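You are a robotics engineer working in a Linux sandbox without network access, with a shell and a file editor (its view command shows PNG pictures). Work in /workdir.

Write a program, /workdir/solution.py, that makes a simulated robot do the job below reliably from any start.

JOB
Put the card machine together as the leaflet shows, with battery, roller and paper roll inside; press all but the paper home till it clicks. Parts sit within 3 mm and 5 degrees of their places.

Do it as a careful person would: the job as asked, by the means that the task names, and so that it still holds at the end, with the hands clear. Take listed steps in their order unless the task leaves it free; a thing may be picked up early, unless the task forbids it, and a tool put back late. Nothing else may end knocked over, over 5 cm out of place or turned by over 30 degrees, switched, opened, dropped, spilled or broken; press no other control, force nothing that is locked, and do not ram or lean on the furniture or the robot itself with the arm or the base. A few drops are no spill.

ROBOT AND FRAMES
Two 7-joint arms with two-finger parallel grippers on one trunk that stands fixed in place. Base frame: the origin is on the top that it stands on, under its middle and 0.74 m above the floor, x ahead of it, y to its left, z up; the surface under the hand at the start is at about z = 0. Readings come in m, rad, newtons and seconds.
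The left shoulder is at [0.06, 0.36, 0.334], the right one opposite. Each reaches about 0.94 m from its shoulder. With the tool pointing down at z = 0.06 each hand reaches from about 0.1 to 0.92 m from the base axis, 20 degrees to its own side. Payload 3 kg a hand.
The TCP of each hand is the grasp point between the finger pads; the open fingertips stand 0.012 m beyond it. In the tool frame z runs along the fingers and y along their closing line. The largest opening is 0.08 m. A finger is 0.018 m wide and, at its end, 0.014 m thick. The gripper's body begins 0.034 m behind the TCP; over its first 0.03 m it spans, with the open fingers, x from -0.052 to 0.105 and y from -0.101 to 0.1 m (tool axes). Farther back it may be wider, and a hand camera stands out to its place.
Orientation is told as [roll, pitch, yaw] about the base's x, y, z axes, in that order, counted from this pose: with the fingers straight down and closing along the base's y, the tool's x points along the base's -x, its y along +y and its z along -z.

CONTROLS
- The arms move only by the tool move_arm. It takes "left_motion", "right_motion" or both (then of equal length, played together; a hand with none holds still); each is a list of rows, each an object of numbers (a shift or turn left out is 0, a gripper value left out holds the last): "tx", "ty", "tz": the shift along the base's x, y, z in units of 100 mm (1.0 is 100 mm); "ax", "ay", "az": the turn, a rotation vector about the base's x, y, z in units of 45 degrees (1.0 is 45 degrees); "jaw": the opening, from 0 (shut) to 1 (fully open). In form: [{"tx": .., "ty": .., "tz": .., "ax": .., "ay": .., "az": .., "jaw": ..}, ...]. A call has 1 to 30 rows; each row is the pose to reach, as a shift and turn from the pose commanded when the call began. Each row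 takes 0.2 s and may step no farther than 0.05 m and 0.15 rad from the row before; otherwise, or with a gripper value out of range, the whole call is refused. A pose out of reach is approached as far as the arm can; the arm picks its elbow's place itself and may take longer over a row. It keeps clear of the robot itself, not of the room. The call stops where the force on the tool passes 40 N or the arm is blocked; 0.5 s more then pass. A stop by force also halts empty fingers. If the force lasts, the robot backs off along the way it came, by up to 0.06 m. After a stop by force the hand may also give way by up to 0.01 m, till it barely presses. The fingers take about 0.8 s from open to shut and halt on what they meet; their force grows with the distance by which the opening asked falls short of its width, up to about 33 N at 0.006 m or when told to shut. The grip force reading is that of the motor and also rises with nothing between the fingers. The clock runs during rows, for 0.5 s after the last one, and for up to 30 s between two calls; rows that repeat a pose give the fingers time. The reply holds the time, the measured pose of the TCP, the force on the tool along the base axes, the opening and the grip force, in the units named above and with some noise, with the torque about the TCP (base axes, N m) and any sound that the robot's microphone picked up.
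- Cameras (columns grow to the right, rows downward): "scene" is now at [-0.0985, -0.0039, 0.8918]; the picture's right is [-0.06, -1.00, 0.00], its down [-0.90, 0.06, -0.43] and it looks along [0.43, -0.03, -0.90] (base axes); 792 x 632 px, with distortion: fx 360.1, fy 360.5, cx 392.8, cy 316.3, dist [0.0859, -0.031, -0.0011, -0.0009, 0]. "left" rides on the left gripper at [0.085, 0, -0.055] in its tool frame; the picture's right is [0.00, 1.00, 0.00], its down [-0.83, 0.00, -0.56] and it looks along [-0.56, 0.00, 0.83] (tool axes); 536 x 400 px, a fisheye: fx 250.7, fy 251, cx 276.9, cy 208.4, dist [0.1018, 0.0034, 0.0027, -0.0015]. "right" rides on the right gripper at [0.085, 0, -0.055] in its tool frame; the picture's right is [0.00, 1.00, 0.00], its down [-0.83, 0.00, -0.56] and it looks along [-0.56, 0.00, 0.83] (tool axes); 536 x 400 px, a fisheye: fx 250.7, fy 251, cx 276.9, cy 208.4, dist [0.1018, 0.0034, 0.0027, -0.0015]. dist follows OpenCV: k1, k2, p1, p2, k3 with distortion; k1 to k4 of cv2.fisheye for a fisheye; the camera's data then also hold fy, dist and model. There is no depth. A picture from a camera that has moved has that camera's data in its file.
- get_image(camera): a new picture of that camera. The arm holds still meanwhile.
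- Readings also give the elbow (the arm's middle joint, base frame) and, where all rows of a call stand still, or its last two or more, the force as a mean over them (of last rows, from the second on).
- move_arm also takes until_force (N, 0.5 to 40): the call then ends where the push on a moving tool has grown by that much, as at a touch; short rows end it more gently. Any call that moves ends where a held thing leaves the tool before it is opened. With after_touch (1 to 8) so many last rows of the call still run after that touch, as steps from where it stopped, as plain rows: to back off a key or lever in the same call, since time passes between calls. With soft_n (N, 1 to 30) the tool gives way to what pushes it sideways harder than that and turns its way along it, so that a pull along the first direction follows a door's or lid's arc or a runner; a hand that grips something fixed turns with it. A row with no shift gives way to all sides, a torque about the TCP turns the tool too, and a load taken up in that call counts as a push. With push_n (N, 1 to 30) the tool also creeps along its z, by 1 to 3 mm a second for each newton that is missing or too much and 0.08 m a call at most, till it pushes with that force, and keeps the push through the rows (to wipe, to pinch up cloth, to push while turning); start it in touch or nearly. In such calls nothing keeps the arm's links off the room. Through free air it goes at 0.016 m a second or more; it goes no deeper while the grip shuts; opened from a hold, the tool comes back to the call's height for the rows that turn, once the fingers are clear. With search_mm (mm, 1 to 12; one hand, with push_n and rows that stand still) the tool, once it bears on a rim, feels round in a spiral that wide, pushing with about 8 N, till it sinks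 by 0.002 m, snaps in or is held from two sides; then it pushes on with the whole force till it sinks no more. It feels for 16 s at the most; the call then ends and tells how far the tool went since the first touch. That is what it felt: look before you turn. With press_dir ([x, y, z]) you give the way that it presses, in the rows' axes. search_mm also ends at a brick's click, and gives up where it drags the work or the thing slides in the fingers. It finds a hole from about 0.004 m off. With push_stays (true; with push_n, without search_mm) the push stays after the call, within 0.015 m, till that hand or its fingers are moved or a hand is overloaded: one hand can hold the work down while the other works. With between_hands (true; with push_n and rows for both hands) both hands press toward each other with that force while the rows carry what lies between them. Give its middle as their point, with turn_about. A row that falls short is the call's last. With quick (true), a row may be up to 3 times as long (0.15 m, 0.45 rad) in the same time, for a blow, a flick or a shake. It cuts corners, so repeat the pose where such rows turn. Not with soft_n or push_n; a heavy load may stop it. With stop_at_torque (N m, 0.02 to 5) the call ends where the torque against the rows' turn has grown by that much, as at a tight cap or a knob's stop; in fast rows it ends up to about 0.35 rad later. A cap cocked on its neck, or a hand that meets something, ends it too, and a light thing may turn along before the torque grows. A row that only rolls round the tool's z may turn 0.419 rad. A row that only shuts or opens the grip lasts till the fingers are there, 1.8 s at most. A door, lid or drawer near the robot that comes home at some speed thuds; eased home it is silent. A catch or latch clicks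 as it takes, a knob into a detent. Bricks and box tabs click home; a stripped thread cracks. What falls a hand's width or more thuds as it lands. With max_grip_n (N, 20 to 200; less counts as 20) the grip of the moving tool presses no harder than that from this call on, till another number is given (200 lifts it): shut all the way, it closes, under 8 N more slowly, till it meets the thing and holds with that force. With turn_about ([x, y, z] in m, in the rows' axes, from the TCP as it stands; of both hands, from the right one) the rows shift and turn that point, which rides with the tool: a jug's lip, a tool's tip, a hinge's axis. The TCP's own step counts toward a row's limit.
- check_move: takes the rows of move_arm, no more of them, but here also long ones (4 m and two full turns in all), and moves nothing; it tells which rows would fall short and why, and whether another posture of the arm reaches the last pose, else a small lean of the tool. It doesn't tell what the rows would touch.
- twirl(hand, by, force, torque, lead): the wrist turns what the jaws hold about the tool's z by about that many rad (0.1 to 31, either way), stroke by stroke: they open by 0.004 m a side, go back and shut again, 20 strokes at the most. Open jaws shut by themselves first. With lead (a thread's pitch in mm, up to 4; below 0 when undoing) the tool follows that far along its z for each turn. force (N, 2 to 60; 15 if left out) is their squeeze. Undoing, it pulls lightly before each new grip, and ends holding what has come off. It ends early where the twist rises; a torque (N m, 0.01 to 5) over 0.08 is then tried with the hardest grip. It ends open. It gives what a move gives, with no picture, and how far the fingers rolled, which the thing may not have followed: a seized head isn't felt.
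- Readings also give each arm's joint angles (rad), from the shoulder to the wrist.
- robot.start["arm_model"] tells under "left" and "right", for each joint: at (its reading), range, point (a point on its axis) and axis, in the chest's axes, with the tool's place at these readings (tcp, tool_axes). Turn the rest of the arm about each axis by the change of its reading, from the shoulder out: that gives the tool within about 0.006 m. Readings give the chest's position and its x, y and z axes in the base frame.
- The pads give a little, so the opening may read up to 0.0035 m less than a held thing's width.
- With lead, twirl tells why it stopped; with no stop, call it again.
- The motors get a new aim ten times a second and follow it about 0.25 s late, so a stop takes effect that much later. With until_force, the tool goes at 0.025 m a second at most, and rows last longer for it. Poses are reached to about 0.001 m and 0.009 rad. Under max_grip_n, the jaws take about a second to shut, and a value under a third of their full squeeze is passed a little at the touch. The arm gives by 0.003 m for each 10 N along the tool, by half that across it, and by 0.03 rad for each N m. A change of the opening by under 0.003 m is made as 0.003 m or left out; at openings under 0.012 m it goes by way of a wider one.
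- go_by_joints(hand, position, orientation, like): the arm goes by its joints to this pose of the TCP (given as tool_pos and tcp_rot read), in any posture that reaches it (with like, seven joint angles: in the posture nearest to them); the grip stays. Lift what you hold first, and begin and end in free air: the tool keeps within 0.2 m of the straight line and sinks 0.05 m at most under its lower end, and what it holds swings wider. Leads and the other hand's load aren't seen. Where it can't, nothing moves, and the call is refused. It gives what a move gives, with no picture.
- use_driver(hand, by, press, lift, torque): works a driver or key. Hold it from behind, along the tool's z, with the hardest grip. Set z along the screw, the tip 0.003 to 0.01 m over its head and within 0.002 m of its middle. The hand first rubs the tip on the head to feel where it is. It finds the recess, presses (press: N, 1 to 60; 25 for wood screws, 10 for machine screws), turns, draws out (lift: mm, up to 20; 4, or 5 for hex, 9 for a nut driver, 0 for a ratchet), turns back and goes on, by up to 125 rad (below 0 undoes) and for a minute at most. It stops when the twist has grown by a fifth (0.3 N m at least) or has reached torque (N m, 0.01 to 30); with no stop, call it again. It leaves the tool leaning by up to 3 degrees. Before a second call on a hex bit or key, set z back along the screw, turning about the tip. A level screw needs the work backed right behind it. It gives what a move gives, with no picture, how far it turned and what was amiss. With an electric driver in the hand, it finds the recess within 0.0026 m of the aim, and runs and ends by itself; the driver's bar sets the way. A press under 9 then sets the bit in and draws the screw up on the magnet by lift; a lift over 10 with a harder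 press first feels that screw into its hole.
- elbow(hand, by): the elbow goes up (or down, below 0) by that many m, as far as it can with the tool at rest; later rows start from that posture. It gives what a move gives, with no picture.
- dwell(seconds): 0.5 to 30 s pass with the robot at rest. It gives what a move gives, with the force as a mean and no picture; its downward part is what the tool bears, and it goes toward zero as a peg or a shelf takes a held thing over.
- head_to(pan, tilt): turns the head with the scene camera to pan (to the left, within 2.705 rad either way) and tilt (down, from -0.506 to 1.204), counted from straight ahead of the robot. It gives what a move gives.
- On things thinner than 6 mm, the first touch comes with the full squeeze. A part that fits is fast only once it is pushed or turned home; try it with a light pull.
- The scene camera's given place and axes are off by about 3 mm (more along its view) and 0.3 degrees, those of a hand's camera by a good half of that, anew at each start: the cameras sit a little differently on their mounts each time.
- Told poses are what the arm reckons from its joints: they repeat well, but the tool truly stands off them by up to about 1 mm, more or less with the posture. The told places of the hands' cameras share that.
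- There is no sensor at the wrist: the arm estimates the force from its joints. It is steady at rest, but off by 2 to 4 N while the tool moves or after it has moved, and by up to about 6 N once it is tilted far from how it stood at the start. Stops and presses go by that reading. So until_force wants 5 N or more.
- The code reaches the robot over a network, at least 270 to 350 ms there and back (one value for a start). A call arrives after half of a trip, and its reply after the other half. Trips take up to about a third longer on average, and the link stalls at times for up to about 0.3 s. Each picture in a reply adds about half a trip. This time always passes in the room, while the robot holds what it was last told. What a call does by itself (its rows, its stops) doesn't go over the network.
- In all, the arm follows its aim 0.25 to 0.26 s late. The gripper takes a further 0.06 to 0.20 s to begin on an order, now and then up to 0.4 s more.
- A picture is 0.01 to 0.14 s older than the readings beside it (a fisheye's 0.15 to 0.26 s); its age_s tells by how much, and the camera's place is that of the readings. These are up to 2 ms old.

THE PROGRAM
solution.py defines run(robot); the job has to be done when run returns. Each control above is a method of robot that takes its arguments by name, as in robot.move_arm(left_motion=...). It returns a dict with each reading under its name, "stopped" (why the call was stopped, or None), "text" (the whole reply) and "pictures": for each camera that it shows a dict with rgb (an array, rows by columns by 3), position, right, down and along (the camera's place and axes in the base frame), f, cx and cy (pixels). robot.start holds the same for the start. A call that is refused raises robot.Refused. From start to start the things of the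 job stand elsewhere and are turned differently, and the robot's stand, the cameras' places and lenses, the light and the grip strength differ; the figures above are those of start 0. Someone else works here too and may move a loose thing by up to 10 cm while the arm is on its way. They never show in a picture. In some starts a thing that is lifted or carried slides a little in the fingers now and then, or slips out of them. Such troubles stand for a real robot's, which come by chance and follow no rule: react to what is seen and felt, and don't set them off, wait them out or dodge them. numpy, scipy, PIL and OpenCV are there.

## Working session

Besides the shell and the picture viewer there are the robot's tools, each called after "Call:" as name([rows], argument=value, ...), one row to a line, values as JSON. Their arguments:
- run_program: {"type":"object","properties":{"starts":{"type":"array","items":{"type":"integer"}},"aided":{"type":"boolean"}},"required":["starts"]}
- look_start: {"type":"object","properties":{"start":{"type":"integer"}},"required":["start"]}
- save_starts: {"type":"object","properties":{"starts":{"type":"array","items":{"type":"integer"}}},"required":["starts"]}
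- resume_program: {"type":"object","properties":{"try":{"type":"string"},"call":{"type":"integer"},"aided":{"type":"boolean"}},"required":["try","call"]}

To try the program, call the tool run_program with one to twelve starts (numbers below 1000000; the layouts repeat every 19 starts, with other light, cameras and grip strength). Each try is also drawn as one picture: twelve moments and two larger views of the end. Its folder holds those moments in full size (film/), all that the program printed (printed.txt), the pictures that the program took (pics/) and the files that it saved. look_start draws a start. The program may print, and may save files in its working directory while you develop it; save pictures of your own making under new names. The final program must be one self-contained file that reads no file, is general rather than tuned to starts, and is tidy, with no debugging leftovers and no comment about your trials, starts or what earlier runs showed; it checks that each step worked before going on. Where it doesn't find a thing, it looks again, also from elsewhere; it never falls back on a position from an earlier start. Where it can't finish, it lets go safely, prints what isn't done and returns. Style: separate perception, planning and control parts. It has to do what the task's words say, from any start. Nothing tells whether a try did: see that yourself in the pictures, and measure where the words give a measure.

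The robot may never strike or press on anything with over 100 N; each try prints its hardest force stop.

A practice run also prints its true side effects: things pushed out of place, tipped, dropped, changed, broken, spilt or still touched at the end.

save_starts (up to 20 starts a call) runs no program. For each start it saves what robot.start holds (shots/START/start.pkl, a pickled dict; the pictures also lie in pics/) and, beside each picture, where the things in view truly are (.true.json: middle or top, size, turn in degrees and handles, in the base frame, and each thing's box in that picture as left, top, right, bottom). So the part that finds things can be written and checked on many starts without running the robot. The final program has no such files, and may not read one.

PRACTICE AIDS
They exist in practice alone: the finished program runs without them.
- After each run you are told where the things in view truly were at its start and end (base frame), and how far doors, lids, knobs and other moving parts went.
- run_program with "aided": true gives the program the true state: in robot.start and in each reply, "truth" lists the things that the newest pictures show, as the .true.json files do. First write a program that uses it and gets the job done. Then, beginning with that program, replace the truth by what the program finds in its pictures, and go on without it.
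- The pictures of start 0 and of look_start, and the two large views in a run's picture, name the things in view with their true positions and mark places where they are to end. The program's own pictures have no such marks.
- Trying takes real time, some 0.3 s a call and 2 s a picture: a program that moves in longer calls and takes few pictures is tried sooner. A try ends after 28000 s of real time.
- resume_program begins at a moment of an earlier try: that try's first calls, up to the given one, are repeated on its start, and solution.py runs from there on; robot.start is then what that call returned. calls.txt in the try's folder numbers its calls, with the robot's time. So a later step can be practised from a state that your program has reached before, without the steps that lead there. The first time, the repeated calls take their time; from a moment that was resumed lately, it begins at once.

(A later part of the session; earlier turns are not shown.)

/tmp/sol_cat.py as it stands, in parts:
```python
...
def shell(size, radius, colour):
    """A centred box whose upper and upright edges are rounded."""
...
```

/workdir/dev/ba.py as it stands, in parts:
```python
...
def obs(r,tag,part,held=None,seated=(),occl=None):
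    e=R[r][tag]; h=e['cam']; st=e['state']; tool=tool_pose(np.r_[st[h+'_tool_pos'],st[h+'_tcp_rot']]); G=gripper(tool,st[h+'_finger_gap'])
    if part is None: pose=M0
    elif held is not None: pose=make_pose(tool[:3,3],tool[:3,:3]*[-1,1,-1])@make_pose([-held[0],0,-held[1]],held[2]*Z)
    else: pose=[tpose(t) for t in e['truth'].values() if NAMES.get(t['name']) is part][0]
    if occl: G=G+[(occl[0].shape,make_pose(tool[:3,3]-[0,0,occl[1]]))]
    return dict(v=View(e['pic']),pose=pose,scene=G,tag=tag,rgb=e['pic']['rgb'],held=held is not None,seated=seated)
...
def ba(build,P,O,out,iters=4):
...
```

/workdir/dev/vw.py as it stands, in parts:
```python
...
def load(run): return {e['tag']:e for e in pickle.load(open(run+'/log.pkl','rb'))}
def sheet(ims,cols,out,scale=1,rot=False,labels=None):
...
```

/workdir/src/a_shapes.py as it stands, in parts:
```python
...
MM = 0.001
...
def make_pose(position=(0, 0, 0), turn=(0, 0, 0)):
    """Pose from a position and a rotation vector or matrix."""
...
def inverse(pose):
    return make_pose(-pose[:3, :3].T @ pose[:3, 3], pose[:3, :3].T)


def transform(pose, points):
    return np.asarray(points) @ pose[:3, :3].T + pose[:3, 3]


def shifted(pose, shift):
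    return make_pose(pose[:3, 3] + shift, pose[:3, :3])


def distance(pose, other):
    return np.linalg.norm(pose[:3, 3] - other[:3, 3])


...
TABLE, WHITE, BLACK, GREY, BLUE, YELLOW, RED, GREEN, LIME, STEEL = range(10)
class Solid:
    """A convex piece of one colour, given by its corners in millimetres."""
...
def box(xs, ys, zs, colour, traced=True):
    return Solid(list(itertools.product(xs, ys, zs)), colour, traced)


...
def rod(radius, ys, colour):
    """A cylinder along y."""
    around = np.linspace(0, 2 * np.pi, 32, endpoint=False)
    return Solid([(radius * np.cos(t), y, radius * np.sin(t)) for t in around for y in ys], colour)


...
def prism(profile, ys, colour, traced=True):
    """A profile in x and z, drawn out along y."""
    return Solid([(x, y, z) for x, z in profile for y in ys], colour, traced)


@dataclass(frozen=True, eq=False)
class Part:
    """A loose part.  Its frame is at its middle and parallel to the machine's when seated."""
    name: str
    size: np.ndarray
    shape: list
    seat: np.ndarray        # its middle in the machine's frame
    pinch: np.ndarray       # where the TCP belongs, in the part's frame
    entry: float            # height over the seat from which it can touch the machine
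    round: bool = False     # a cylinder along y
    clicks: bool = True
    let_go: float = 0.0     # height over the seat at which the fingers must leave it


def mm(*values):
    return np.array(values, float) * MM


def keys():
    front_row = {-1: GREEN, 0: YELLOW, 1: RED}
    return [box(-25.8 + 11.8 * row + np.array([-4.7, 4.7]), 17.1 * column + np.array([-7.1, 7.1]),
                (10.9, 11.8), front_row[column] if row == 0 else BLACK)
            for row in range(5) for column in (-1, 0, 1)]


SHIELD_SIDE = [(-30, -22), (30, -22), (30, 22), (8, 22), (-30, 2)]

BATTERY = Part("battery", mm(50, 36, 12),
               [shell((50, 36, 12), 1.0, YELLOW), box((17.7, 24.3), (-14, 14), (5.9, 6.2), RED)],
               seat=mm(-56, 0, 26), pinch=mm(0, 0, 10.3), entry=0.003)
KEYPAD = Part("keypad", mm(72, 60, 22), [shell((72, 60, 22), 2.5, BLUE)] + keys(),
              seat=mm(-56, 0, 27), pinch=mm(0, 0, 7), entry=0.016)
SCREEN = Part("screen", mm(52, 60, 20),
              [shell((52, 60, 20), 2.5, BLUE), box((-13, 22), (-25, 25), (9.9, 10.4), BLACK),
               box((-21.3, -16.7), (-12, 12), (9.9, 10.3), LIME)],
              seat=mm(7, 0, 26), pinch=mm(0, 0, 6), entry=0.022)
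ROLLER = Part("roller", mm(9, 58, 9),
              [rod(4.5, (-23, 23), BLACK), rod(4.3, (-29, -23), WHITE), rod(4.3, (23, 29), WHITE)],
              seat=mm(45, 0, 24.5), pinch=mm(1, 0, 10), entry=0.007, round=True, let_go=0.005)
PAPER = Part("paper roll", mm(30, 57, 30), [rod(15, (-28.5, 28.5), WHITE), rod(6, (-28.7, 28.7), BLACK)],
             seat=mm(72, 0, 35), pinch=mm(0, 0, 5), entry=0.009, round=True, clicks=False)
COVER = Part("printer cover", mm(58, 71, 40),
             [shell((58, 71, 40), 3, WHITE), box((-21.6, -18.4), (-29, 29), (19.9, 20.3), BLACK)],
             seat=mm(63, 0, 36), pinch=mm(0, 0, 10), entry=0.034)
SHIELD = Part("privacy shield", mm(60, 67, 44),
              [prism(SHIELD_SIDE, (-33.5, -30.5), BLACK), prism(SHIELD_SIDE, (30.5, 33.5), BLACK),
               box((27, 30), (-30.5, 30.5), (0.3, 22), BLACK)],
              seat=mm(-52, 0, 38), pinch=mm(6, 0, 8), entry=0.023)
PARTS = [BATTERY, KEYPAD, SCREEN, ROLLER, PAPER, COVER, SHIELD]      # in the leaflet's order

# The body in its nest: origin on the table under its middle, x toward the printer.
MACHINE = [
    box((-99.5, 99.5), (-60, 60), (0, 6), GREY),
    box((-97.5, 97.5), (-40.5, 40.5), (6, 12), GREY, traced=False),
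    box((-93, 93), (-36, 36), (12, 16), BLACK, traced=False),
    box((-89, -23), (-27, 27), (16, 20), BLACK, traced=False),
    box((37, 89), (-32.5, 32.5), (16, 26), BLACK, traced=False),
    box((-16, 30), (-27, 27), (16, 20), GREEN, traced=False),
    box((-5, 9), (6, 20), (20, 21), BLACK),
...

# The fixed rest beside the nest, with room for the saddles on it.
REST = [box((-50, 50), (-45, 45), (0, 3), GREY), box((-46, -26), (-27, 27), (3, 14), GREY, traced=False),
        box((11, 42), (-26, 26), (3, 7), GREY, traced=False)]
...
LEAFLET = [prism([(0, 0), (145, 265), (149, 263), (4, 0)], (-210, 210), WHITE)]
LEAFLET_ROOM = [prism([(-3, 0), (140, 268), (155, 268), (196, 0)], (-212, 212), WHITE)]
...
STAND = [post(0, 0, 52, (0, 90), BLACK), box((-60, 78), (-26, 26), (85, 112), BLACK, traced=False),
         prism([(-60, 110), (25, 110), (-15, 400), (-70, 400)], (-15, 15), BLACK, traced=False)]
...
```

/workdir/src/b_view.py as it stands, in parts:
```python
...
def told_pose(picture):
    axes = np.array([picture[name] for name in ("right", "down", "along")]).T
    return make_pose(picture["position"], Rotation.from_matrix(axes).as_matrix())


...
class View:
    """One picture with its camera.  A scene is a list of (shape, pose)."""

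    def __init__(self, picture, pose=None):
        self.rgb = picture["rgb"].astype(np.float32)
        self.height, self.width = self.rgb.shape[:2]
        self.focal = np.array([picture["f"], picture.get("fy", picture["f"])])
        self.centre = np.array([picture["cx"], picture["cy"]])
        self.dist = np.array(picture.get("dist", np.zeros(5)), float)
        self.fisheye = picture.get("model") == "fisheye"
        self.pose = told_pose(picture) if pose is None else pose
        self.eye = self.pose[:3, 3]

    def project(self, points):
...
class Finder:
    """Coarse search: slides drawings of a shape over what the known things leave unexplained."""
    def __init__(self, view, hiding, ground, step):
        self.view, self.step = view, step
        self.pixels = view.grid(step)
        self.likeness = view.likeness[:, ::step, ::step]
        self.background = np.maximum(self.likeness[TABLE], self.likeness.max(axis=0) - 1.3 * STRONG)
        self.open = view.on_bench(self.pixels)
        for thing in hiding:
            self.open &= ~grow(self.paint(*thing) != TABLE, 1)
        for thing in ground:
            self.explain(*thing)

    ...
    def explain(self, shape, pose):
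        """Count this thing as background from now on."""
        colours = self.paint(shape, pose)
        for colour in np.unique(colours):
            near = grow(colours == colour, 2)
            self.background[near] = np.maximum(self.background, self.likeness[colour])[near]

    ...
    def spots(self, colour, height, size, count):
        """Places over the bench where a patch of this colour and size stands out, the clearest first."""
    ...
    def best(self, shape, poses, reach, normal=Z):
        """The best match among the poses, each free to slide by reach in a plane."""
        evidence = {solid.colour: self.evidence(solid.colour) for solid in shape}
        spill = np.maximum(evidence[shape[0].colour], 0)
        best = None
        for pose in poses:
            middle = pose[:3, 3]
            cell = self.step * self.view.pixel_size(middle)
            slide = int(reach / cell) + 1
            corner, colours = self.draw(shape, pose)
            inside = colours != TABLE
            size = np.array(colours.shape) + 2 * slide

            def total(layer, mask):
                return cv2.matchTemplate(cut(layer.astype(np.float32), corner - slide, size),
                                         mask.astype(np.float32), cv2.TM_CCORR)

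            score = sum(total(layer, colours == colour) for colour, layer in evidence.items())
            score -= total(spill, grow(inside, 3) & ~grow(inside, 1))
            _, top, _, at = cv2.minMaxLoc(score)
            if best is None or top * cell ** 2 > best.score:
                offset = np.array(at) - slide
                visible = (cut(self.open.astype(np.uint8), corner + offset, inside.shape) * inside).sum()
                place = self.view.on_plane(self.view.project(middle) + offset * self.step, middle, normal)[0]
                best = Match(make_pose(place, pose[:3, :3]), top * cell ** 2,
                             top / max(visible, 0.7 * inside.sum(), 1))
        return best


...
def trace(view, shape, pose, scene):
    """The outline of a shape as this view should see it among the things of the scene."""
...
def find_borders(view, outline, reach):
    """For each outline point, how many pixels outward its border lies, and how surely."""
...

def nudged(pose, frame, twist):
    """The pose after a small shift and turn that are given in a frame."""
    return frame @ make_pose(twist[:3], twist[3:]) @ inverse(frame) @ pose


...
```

View /workdir/v/a.png

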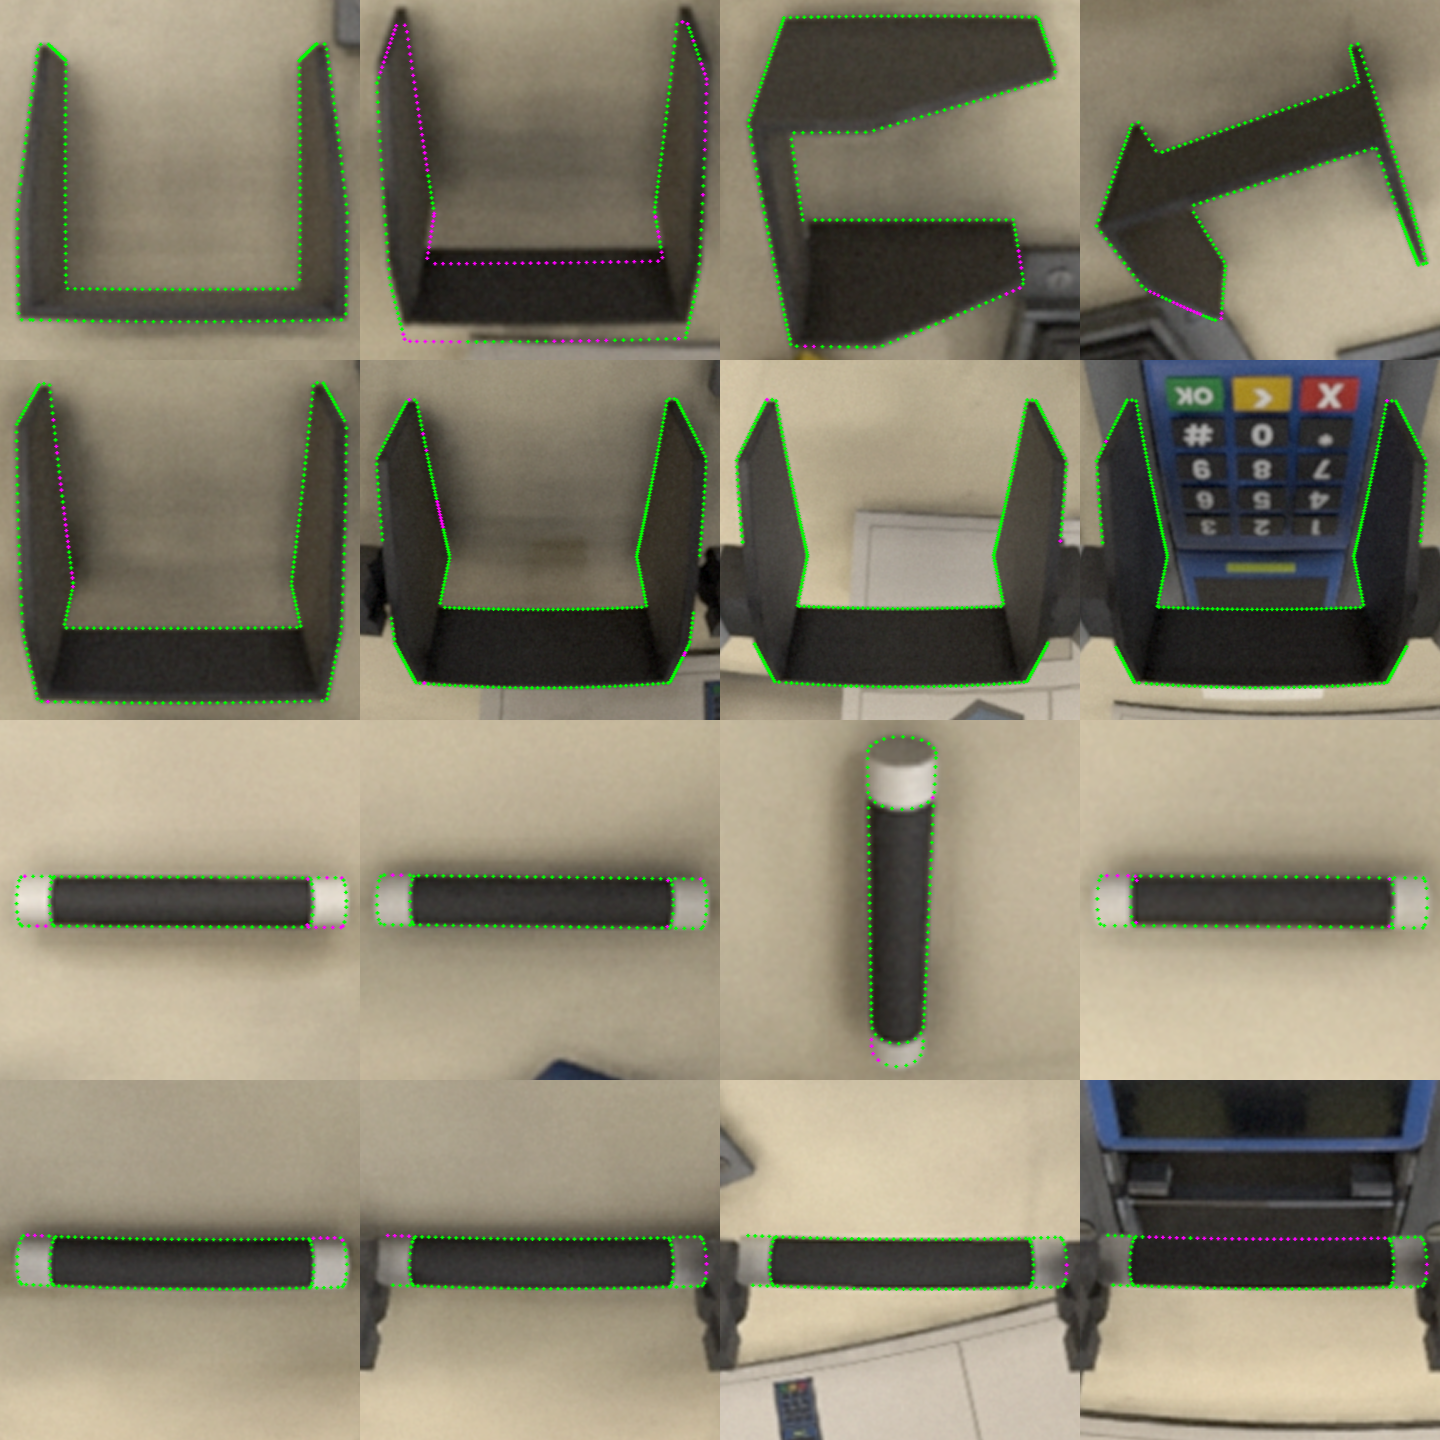

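View /workdir/v/a2.png

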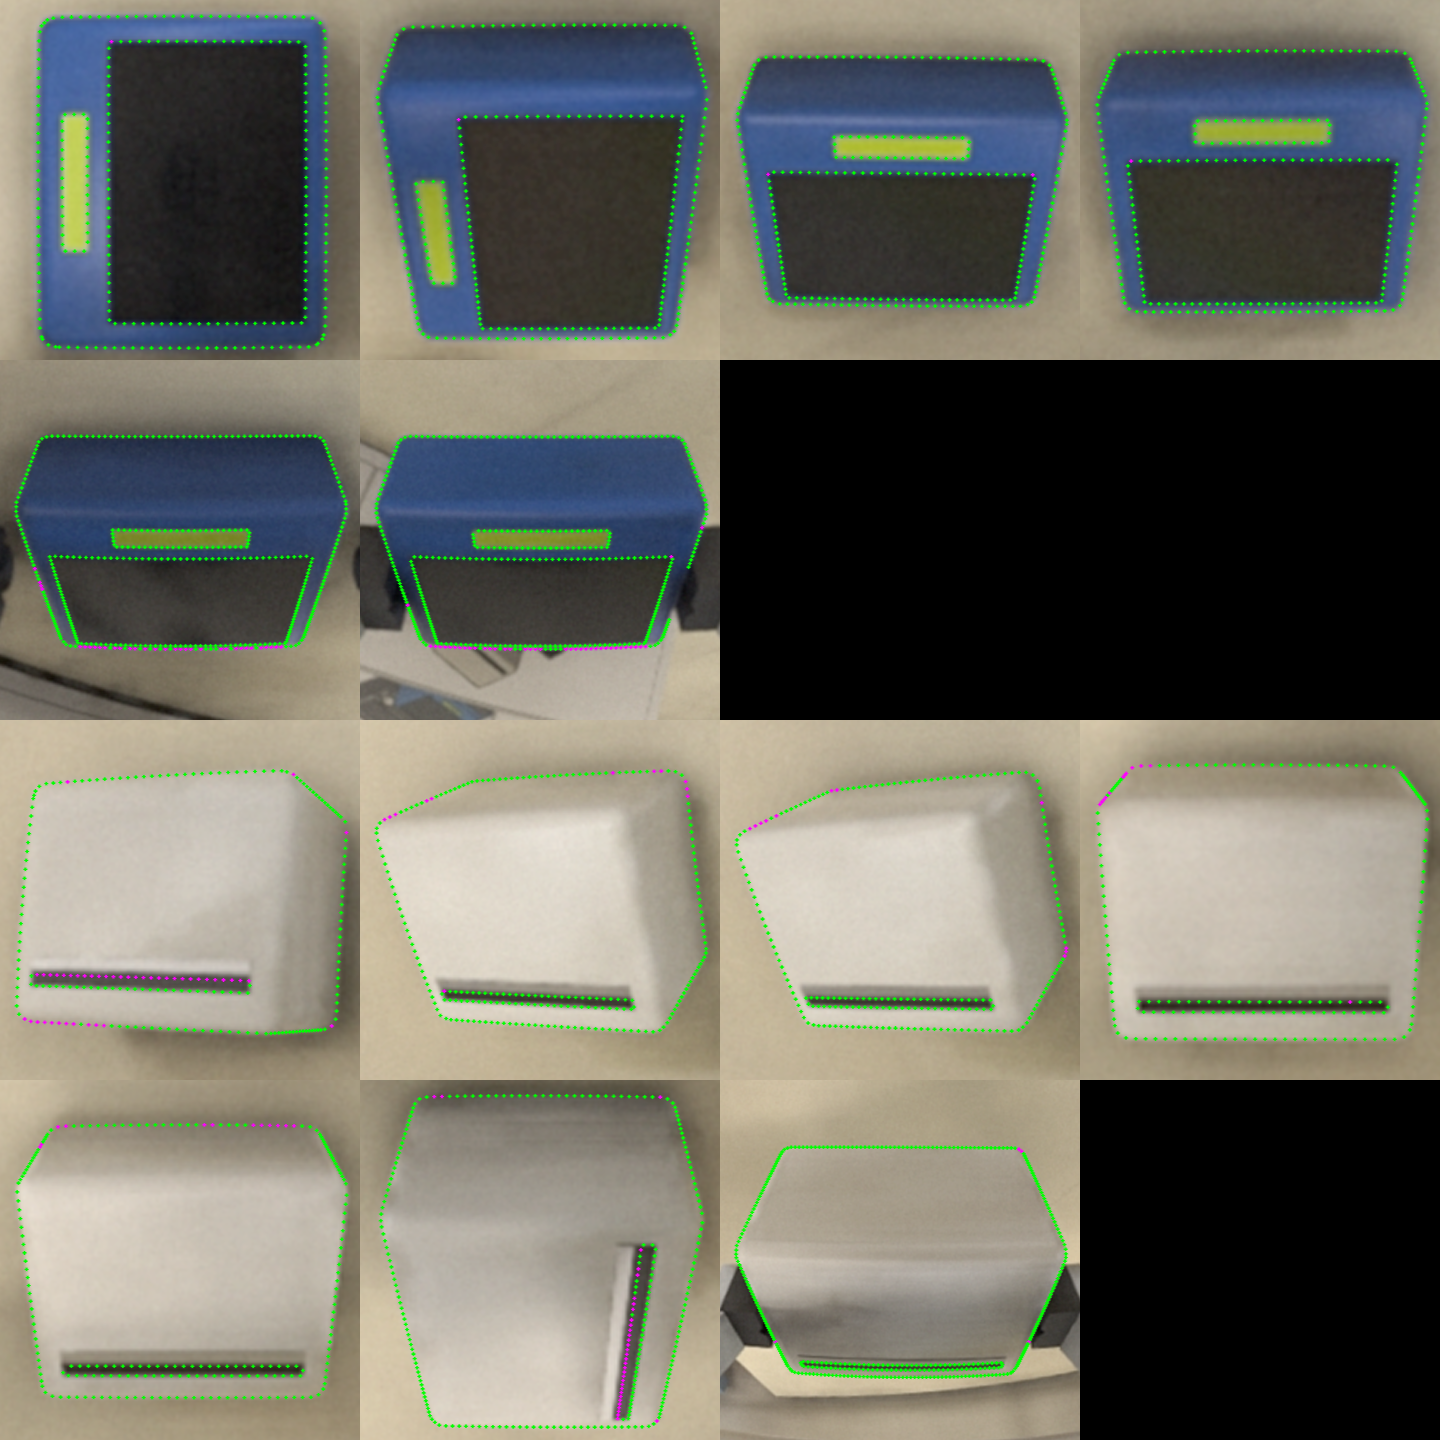

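```bash
cd /workdir/dev && cat > ba2.py <<'EOF'
from ba import *
w=sys.argv[1:]
if 'c' in w: ba(lambda o,r,L,H,a,b,y,z,t:[shell((L,71,H),r,WHITE),box((a,b),(-y,y),(H/2-.1,H/2+.2),BLACK),box((b,b+t),(-y,y),(H/2,H/2+z),WHITE,False)],dict(r=3,L=58,H=39,a=-21.2,b=-17,y=29,z=1.2,t=3),
    [obs('3',t,COVER) for t in('covertop','cover0','cover3')]+[obs('5',t,COVER) for t in('covertop','cover0','cover1','coverheld')],'../v/c.png',6)
def mach(o,a,b,h,x1,X1,y1,Y1,z1,x2,X2,y2,Y2,x3,X3,y3,z3,x4,X4,w4,d4,z4):
    return [box((-a,a),(-b,b),(0,h),GREY)]+MACHINE[1:6]+[box((x1,X1),(y1,Y1),(20,z1),BLACK),box((x2,X2),(y2,Y2),(20,z1),BLACK),box((x3,X3),(-y3,y3),(20,z3),WHITE)]+[box((x4,X4),(y-w4,y+w4),(20,z4),YELLOW) for y in(-d4,0,d4)]
if 'm' in w:
    O=[obs('3',f'cal{i}',None) for i in range(0,11,2)]+[obs('2',t,None) for t in('bodytop','bodytop0','bodytop1','bodytop2')]+[obs('4','battery_'+t,None,occl=(BATTERY,.0103)) for t in('over','near')]
    ba(mach,dict(a=99.5,b=60,h=6,x1=-5,X1=9,y1=6,Y1=20,z1=21,x2=-7.5,X2=1.5,y2=-11.5,Y2=-2.5,x3=19.5,X3=24.5,y3=16,z3=21,x4=-37.5,X4=-32.5,w4=2.2,d4=7,z4=20.3),O,'../v/m.png',6)
    for o in O: print(o['tag'],o['tw']*[1e3,1e3,1e3,57,57,57])
EOF
(python ba2.py c > /tmp/o1 2>&1 &) ; python ba2.py m; cat /tmp/o1
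```

```text
cal0:0.20 cal2:0.11 cal4:0.16 cal6:0.12 cal8:0.28 cal10:0.52 bodytop:0.20 bodytop0:0.14 bodytop1:0.11 bodytop2:0.13 battery_over:0.10 battery_near:0.10
a=100.06(0.24) b=59.91(0.15) h=5.11(0.17) x1=-5.07(0.12) X1=9.20(0.12) y1=6.03(0.08) Y1=20.18(0.09) z1=20.59(0.19) x2=-8.04(0.14) X2=1.10(0.13) y2=-11.13(0.10) Y2=-1.98(0.09) x3=19.16(0.11) X3=24.15(0.11) y3=16.16(0.08) z3=20.96(0.16) x4=-37.34(0.16) X4=-32.02(0.16) w4=2.12(0.06) d4=7.07(0.07) z4=20.11(0.24)
cal0 [ 1.08 -0.13 -0.69  0.04 -0.08  0.04]
cal2 [ 0.02  0.74  0.02  0.03  0.   -0.23]
cal4 [-0.41 -0.76 -0.11 -0.08  0.08 -0.19]
cal6 [ 0.32 -1.08 -0.01 -0.05 -0.13 -0.27]
cal8 [-2.01 -1.42 -0.51  0.06  0.   -0.04]
cal10 [-0.21  3.09 -0.18 -0.04  0.04  0.1 ]
bodytop [-0.52  0.7   0.29 -0.    0.01 -0.23]
bodytop0 [-0.27  0.24  0.1   0.02  0.02 -0.71]
bodytop1 [-0.66  0.8  -0.03  0.03 -0.03 -0.23]
bodytop2 [-1.08  0.77 -0.03  0.02  0.01 -0.23]
battery_over [-2.08  0.35  1.12 -0.04 -0.08 -0.52]
battery_near [-2.24  0.36  1.23 -0.04 -0.07 -0.55]
covertop:0.16 cover0:0.13 cover3:0.17 covertop:0.12 cover0:0.09 cover1:0.22 coverheld:0.18
r=3.54(0.20) L=58.10(0.13) H=39.90(0.19) a=-20.41(0.09) b=-17.22(0.12) y=28.88(0.19) z=1.20(0.71) t=3.00(0.71)
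```

```bash
cd /workdir && python - <<'EOF'
p='src/a_shapes.py'; s=open(p).read()
a=s.index('def keys('); b=s.index('# The fixed rest')
s=s[:a]+'''def keys():
    front_row = {-1: GREEN, 0: YELLOW, 1: RED}
    return [box(-25.8 + 11.83 * row + np.array([-4.7, 4.7]), 17 * column + np.array([-7.1, 7.1]),
                (10, 11.3), front_row[column] if row == 0 else BLACK)
            for row in range(5) for column in (-1, 0, 1)]


SHIELD_SIDE = [(-30, -22), (30, -22), (30, 22), (8, 22), (-30, 2.2)]

BATTERY = Part("battery", mm(50, 36, 12),
               [shell((50, 36, 12), 1.0, YELLOW), box((18.1, 25.2), (-14, 14), (5.9, 6.15), RED)],
               seat=mm(-56, 0, 26), pinch=mm(0, 0, 10.5), entry=0.003)
KEYPAD = Part("keypad", mm(72, 60, 20.3), [shell((72.1, 60, 20.3), 3.2, BLUE)] + keys(),
              seat=mm(-56, 0, 26.1), pinch=mm(0, 0, 8), entry=0.016)
SCREEN = Part("screen", mm(52, 60, 20.2),
              [shell((52, 60, 20.2), 3.1, BLUE), box((-12.9, 21.9), (-24.9, 24.9), (10, 10.2), BLACK),
               box((-21.1, -16.7), (-12, 12), (10, 10.25), LIME)],
              seat=mm(7, 0, 26.1), pinch=mm(0, 0, 6), entry=0.020)
ROLLER = Part("roller", mm(9, 58, 9),
              [rod(4.5, (-23, 23), BLACK), rod(4.5, (-29, -23), WHITE), rod(4.5, (23, 29), WHITE)],
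              seat=mm(45, 0, 24.5), pinch=mm(0, 0, 10), entry=0.007, round=True, let_go=0.005)
PAPER = Part("paper roll", mm(30, 57, 30), [rod(15, (-28.5, 28.5), WHITE), rod(6, (-28.7, 28.7), BLACK)],
             seat=mm(72, 0, 35), pinch=mm(0, 0, 5), entry=0.009, round=True, clicks=False)
COVER = Part("printer cover", mm(58, 71, 40),
             [shell((58, 71, 40), 3.5, WHITE), box((-20.4, -17.2), (-29, 29), (19.9, 20.2), BLACK),
              box((-17.2, -14.2), (-29, 29), (20, 21.2), WHITE, traced=False)],
             seat=mm(63, 0, 36), pinch=mm(0, 0, 10), entry=0.034)
SHIELD = Part("privacy shield", mm(60, 67, 44),
              [prism(SHIELD_SIDE, (-33.5, -31.1), BLACK), prism(SHIELD_SIDE, (31.1, 33.5), BLACK),
               box((27.2, 30), (-31.1, 31.1), (-0.5, 22), BLACK)],
              seat=mm(-52, 0, 38), pinch=mm(6, 0, 8), entry=0.021, open_sided=True)
PARTS = [BATTERY, KEYPAD, SCREEN, ROLLER, PAPER, COVER, SHIELD]      # in the leaflet's order

# The body in its nest: origin on the table under its middle, x toward the printer.
MACHINE = [
    box((-100, 100), (-60, 60), (0, 5.1), GREY),
    box((-97.5, 97.5), (-40.5, 40.5), (5, 12), GREY, traced=False),
    box((-93, 93), (-36, 36), (12, 16), BLACK, traced=False),
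    box((-89, -23), (-27, 27), (16, 20), BLACK, traced=False),
    box((37, 89), (-32.5, 32.5), (16, 26), BLACK, traced=False),
    box((-16, 30), (-27, 27), (16, 20), GREEN, traced=False),
    box((-5.1, 9.2), (6, 20.2), (20, 20.6), BLACK),
    box((-8, 1.1), (-11.1, -2), (20, 20.6), BLACK),
    box((19.15, 24.15), (-16.15, 16.15), (20, 21), WHITE),
] + [box((-37.3, -32), (y - 2.1, y + 2.1), (20, 20.2), YELLOW) for y in (-7.05, 0, 7.05)]

'''+s[b:]
s=s.replace('''    clicks: bool = True
''','''    open_sided: bool = False    # only its two side walls can be gripped
    clicks: bool = True
''')
open(p,'w').write(s)

p='src/b_view.py'; s=open(p).read()
a=s.index('def nudged(')
s=s[:a]+'''def nudged(pose, twist):
    """The pose after a small shift and turn in its own frame."""
    return pose @ make_pose(twist[:3], twist[3:])


def measure(view, shape, pose, scene, reach):
    """Offsets of a shape's borders in a view, their sureness, and how each moves with the pose."""
    outline = trace(view, shape, pose, scene + view.hiding)
    if len(outline.points) == 0:
        return np.zeros(0), np.zeros(0), np.zeros((0, 6))
    local = transform(inverse(pose), outline.points)
    moved = np.array([view.project(transform(nudged(pose, 1e-5 * e), local)) for e in np.eye(6)])
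    jacobian = ((moved - view.project(outline.points)) * outline.normals).sum(axis=-1).T / 1e-5
    return *find_borders(view, outline, reach), jacobian


def fit(views, shape, pose, scene, freedom, reaches=(8, 4, 2, 2)):
    """Refine a pose on the borders in some views.

    freedom is how far it may be off along and about its own axes.
    Gives the pose and the share of its outline that the pictures bear out.
    """
    twist, support = np.zeros(6), 0.0
    stiffness = np.diag(10 / np.array(freedom) ** 2)
    for reach in reaches:
        measured = [measure(view, shape, nudged(pose, twist), scene, reach) for view in views]
        offset, sureness, jacobian = map(np.concatenate, zip(*measured))
        if len(offset) < 12:
            return Match(pose, 0.0)
        step = np.zeros(6)
        for tolerance in np.geomspace(reach, max(0.6, reach / 6), 8):
            weight = sureness / (1 + ((offset - jacobian @ step) / tolerance) ** 2) ** 2
            weighted = jacobian.T * weight
            step = np.linalg.solve(weighted @ jacobian + stiffness, weighted @ offset - stiffness @ twist)
        twist += step
        support = np.mean((np.abs(offset - jacobian @ step) < 1.0) & (sureness > 0.04))
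    return Match(nudged(pose, twist), support)


'''
s=s.replace('''@dataclass
class Match:
    pose: np.ndarray
    score: float            # evidence summed over the shape, as an area
    quality: float          # the same, as a share of what its visible side could give
''','''@dataclass
class Match:
    pose: np.ndarray
    merit: float            # how well the picture bears it out, 1 at best


def best_of(matches):
    return max(matches, key=lambda match: match.merit, default=Match(np.eye(4), 0.0))
''')
s=s.replace('''        best = None
        for pose in poses:''','''        best, most = None, -np.inf
        for pose in poses:''')
s=s.replace('''            if best is None or top * cell ** 2 > best.score:
                offset = np.array(at) - slide''','''            if top * cell ** 2 > most:
                most, offset = top * cell ** 2, np.array(at) - slide''')
s=s.replace('''Match(make_pose(place, pose[:3, :3]), top * cell ** 2,
                             top /''','''Match(make_pose(place, pose[:3, :3]), top /''')
s=s.replace('''    """One picture with its camera.  A scene is a list of (shape, pose)."""

    def __init__(self, picture, pose=None):
''','''    """One picture with its camera.  A scene is a list of (shape, pose)."""

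    def __init__(self, picture, correction=np.eye(4), hiding=()):
        self.hiding = [(STAND, np.eye(4)), *hiding]         # the robot, where it blocks the sight
''')
s=s.replace('told_pose(picture) if pose is None else pose','told_pose(picture) @ correction')
s=s.replace('        for thing in hiding:\n','        for thing in hiding + view.hiding:\n')
open(p,'w').write(s)
EOF
cat > src/c_find.py <<'EOF'
# How far a first guess may be off: shifts along, then turns about, the thing's own axes.
ON_TABLE = (0.01, 0.01, 0.0002, 0.002, 0.002, 0.15)
IN_NEST = (0.005, 0.005, 0.002, 0.006, 0.006, 0.03)
IN_FINGERS = (0.005, 0.002, 0.003, 0.005, 0.1, 0.02)
ANYHOW = (0.02, 0.02, 0.02, 0.4, 0.4, 0.4)

FOUND = 0.2             # least merit of a thing that was searched for
BORNE_OUT = 0.5         # least merit of a fit
BOLDEST_FIRST = [COVER, KEYPAD, SCREEN, BATTERY, SHIELD, PAPER, ROLLER]


@dataclass
class World:
    """What has been seen so far."""
    machine: np.ndarray = None
    rest: np.ndarray = None
    leaflet: np.ndarray = None
    loose: dict = field(default_factory=dict)       # part: pose
    seated: list = field(default_factory=list)
    assembly: list = field(default_factory=MACHINE.copy)

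    def seat(self, part):
        self.loose.pop(part, None)
        self.seated.append(part)
        self.assembly += [Solid((solid.corners + part.seat) / MM, solid.colour, solid.traced and not part.round)
                          for solid in part.shape]

    def seat_pose(self, part, height=0.0):
        return self.machine @ make_pose(part.seat + height * Z)

    def backdrop(self):
        return [(LEAFLET_ROOM, self.leaflet)] if self.leaflet is not None else []

    def fixtures(self):
        return [thing for thing in ((self.assembly, self.machine), (REST, self.rest)) if thing[1] is not None]

    def scene(self, without=None):
        others = [(part.shape, pose) for part, pose in self.loose.items() if part is not without]
        return self.backdrop() + self.fixtures() + others


def heading(pose):
    return np.arctan2(pose[1, 0], pose[0, 0])


def headings(place, degrees):
    return [make_pose(place, np.radians(yaw) * Z) for yaw in degrees]


def find_flat(finder, shape, poses, reach, scene=()):
    """The best of some rough poses on the table, refined and turned the right way round."""
    rough = finder.best(shape, poses, reach)
    if rough.merit < FOUND / 2:
        return Match(rough.pose, 0.0)
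    views = [finder.view]
    fine = fit(views, shape, rough.pose, [*scene], ON_TABLE, (8, 4, 2) if finder.view.fisheye else (3, 2))
    if finder.view.fisheye:
        fine = best_of([fine, fit(views, shape, fine.pose @ make_pose(turn=np.pi * Z), [*scene], ON_TABLE, (3, 2))])
    return Match(fine.pose, rough.merit * fine.merit)


def find_leaflet(view, world):
    finder = Finder(view, [], [], 3)
    for spot in finder.spots(WHITE, 0.03, 0.25, 1):
        rough = finder.best(LEAFLET, headings(spot * [1, 1, 0] - 0.06 * X, range(-32, 33, 4)), 0.12)
        turned = [rough.pose @ pose for pose in headings((0, 0, 0), range(-4, 5, 2))]
        match = find_flat(finder, LEAFLET, turned, 0.03)
        if match.merit > FOUND:
            world.leaflet = match.pose


def find_fixtures(view, world):
    """Find the machine by its green board, and the grey rest near it."""
    finder = Finder(view, world.backdrop(), [], 1)
    machine = best_of(find_flat(finder, MACHINE, headings(spot * [1, 1, 0], range(0, 360, 10)), 0.02)
                      for spot in finder.spots(GREEN, 0.02, 0.05, 2))
    if machine.merit < 2 * FOUND:
        return
    world.machine = machine.pose
    finder.explain(MACHINE, machine.pose)
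    rest = best_of(find_flat(finder, REST, [make_pose(spot * [1, 1, 0], machine.pose[:3, :3])], 0.03)
                   for spot in finder.spots(GREY, 0.003, 0.09, 2))
    if rest.merit > FOUND:
        world.rest = rest.pose


def find_parts(view, world):
    """Note where the loose parts in this view lie.  Gives the merit of each one found."""
    finder = Finder(view, world.backdrop(), world.fixtures(), 2 if view.fisheye else 1)
    merits = {}
    for part in (part for part in BOLDEST_FIRST if part not in world.seated):
        matches = []
        for spot in finder.spots(part.shape[0].colour, part.size[2] / 2, 0.055, 4):
            if view.fisheye and np.linalg.norm(spot - view.eye) > 1.7 * view.eye[2]:
                continue
            match = find_flat(finder, part.shape, headings(spot, range(0, 180 if part.round else 360, 15)), 0.03,
                              world.backdrop() + [(other.shape, world.loose[other]) for other in merits])
            if part in world.loose and distance(match.pose, world.loose[part]) > 0.13:
                match.merit /= 2
            matches.append(match)
        match = best_of(matches)
        if match.merit > FOUND:
            merits[part], world.loose[part] = match.merit, match.pose
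            finder.explain(part.shape, match.pose)
    return merits


def fit_perched(views, part, rough, scene):
    """The pose of a part that may lie on something, from views at different places."""
    sight = rough[:3, 3] - views[0].eye
    leans = [0 * X, 0.25 * X, -0.25 * X] + ([] if part.round else [0.25 * Y, -0.25 * Y])
    freedom = np.array(ANYHOW) * [1, 1, 1, 1, 0.001 if part.round else 1, 1]
    match = best_of(fit(views, part.shape, shifted(rough, sight * rise / sight[2]) @ make_pose(turn=lean),
                        [], freedom, (10, 5, 3))
                    for rise in np.arange(0, 0.045, 0.01) for lean in leans)
    return fit(views, part.shape, match.pose, scene, freedom, (3, 2))


def fit_held(view, part, guess):
    """The pose of the part between the fingers, in which it may have slid or swung."""
    freedom = np.array(IN_FINGERS) * [1, 1, 1, 1, 0.001 if part.round else 1, 1]
    match = fit([view], part.shape, guess, [], freedom)
    if match.merit > 0.8:
        return match
    swings = [0] if part.round else [0, -0.2, 0.2, -0.45, 0.45]
    slid = best_of(fit([view], part.shape, guess @ make_pose(mm(x, 0, z), swing * Y), [], freedom, (8, 4, 2))
                   for x in (0, -6, 6) for z in (0, -6) for swing in swings)
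    slid = fit([view], part.shape, slid.pose, [], freedom, (3, 2))
    return slid if slid.merit > match.merit + 0.05 else match


def mean_pose(poses):
    poses = np.array(poses)
    return make_pose(poses[:, :3, 3].mean(axis=0), Rotation.from_matrix(poses[:, :3, :3]).mean().as_matrix())


def levelled(pose):
    return make_pose(pose[:3, 3] * [1, 1, 0], heading(pose) * Z)


def calibrate(cameras, sightings):
    """The machine's true pose and a hand camera's correction, from sightings half a turn apart."""
    machine = levelled(mean_pose(sightings))
    return machine, mean_pose([inverse(camera) @ machine @ inverse(seen) @ camera
                               for camera, seen in zip(cameras, sightings)])


EOF
cd dev; python -c "
import vw
L=vw.load('../runs/003_start0'); K=['hand0','hand1','hand2','hand3','mast0','mast1']
vw.sheet([L[k]['pic']['rgb'] for k in K],3,'../v/a.png',scale=.9,labels=K)
"
```

```text
(no output)
```

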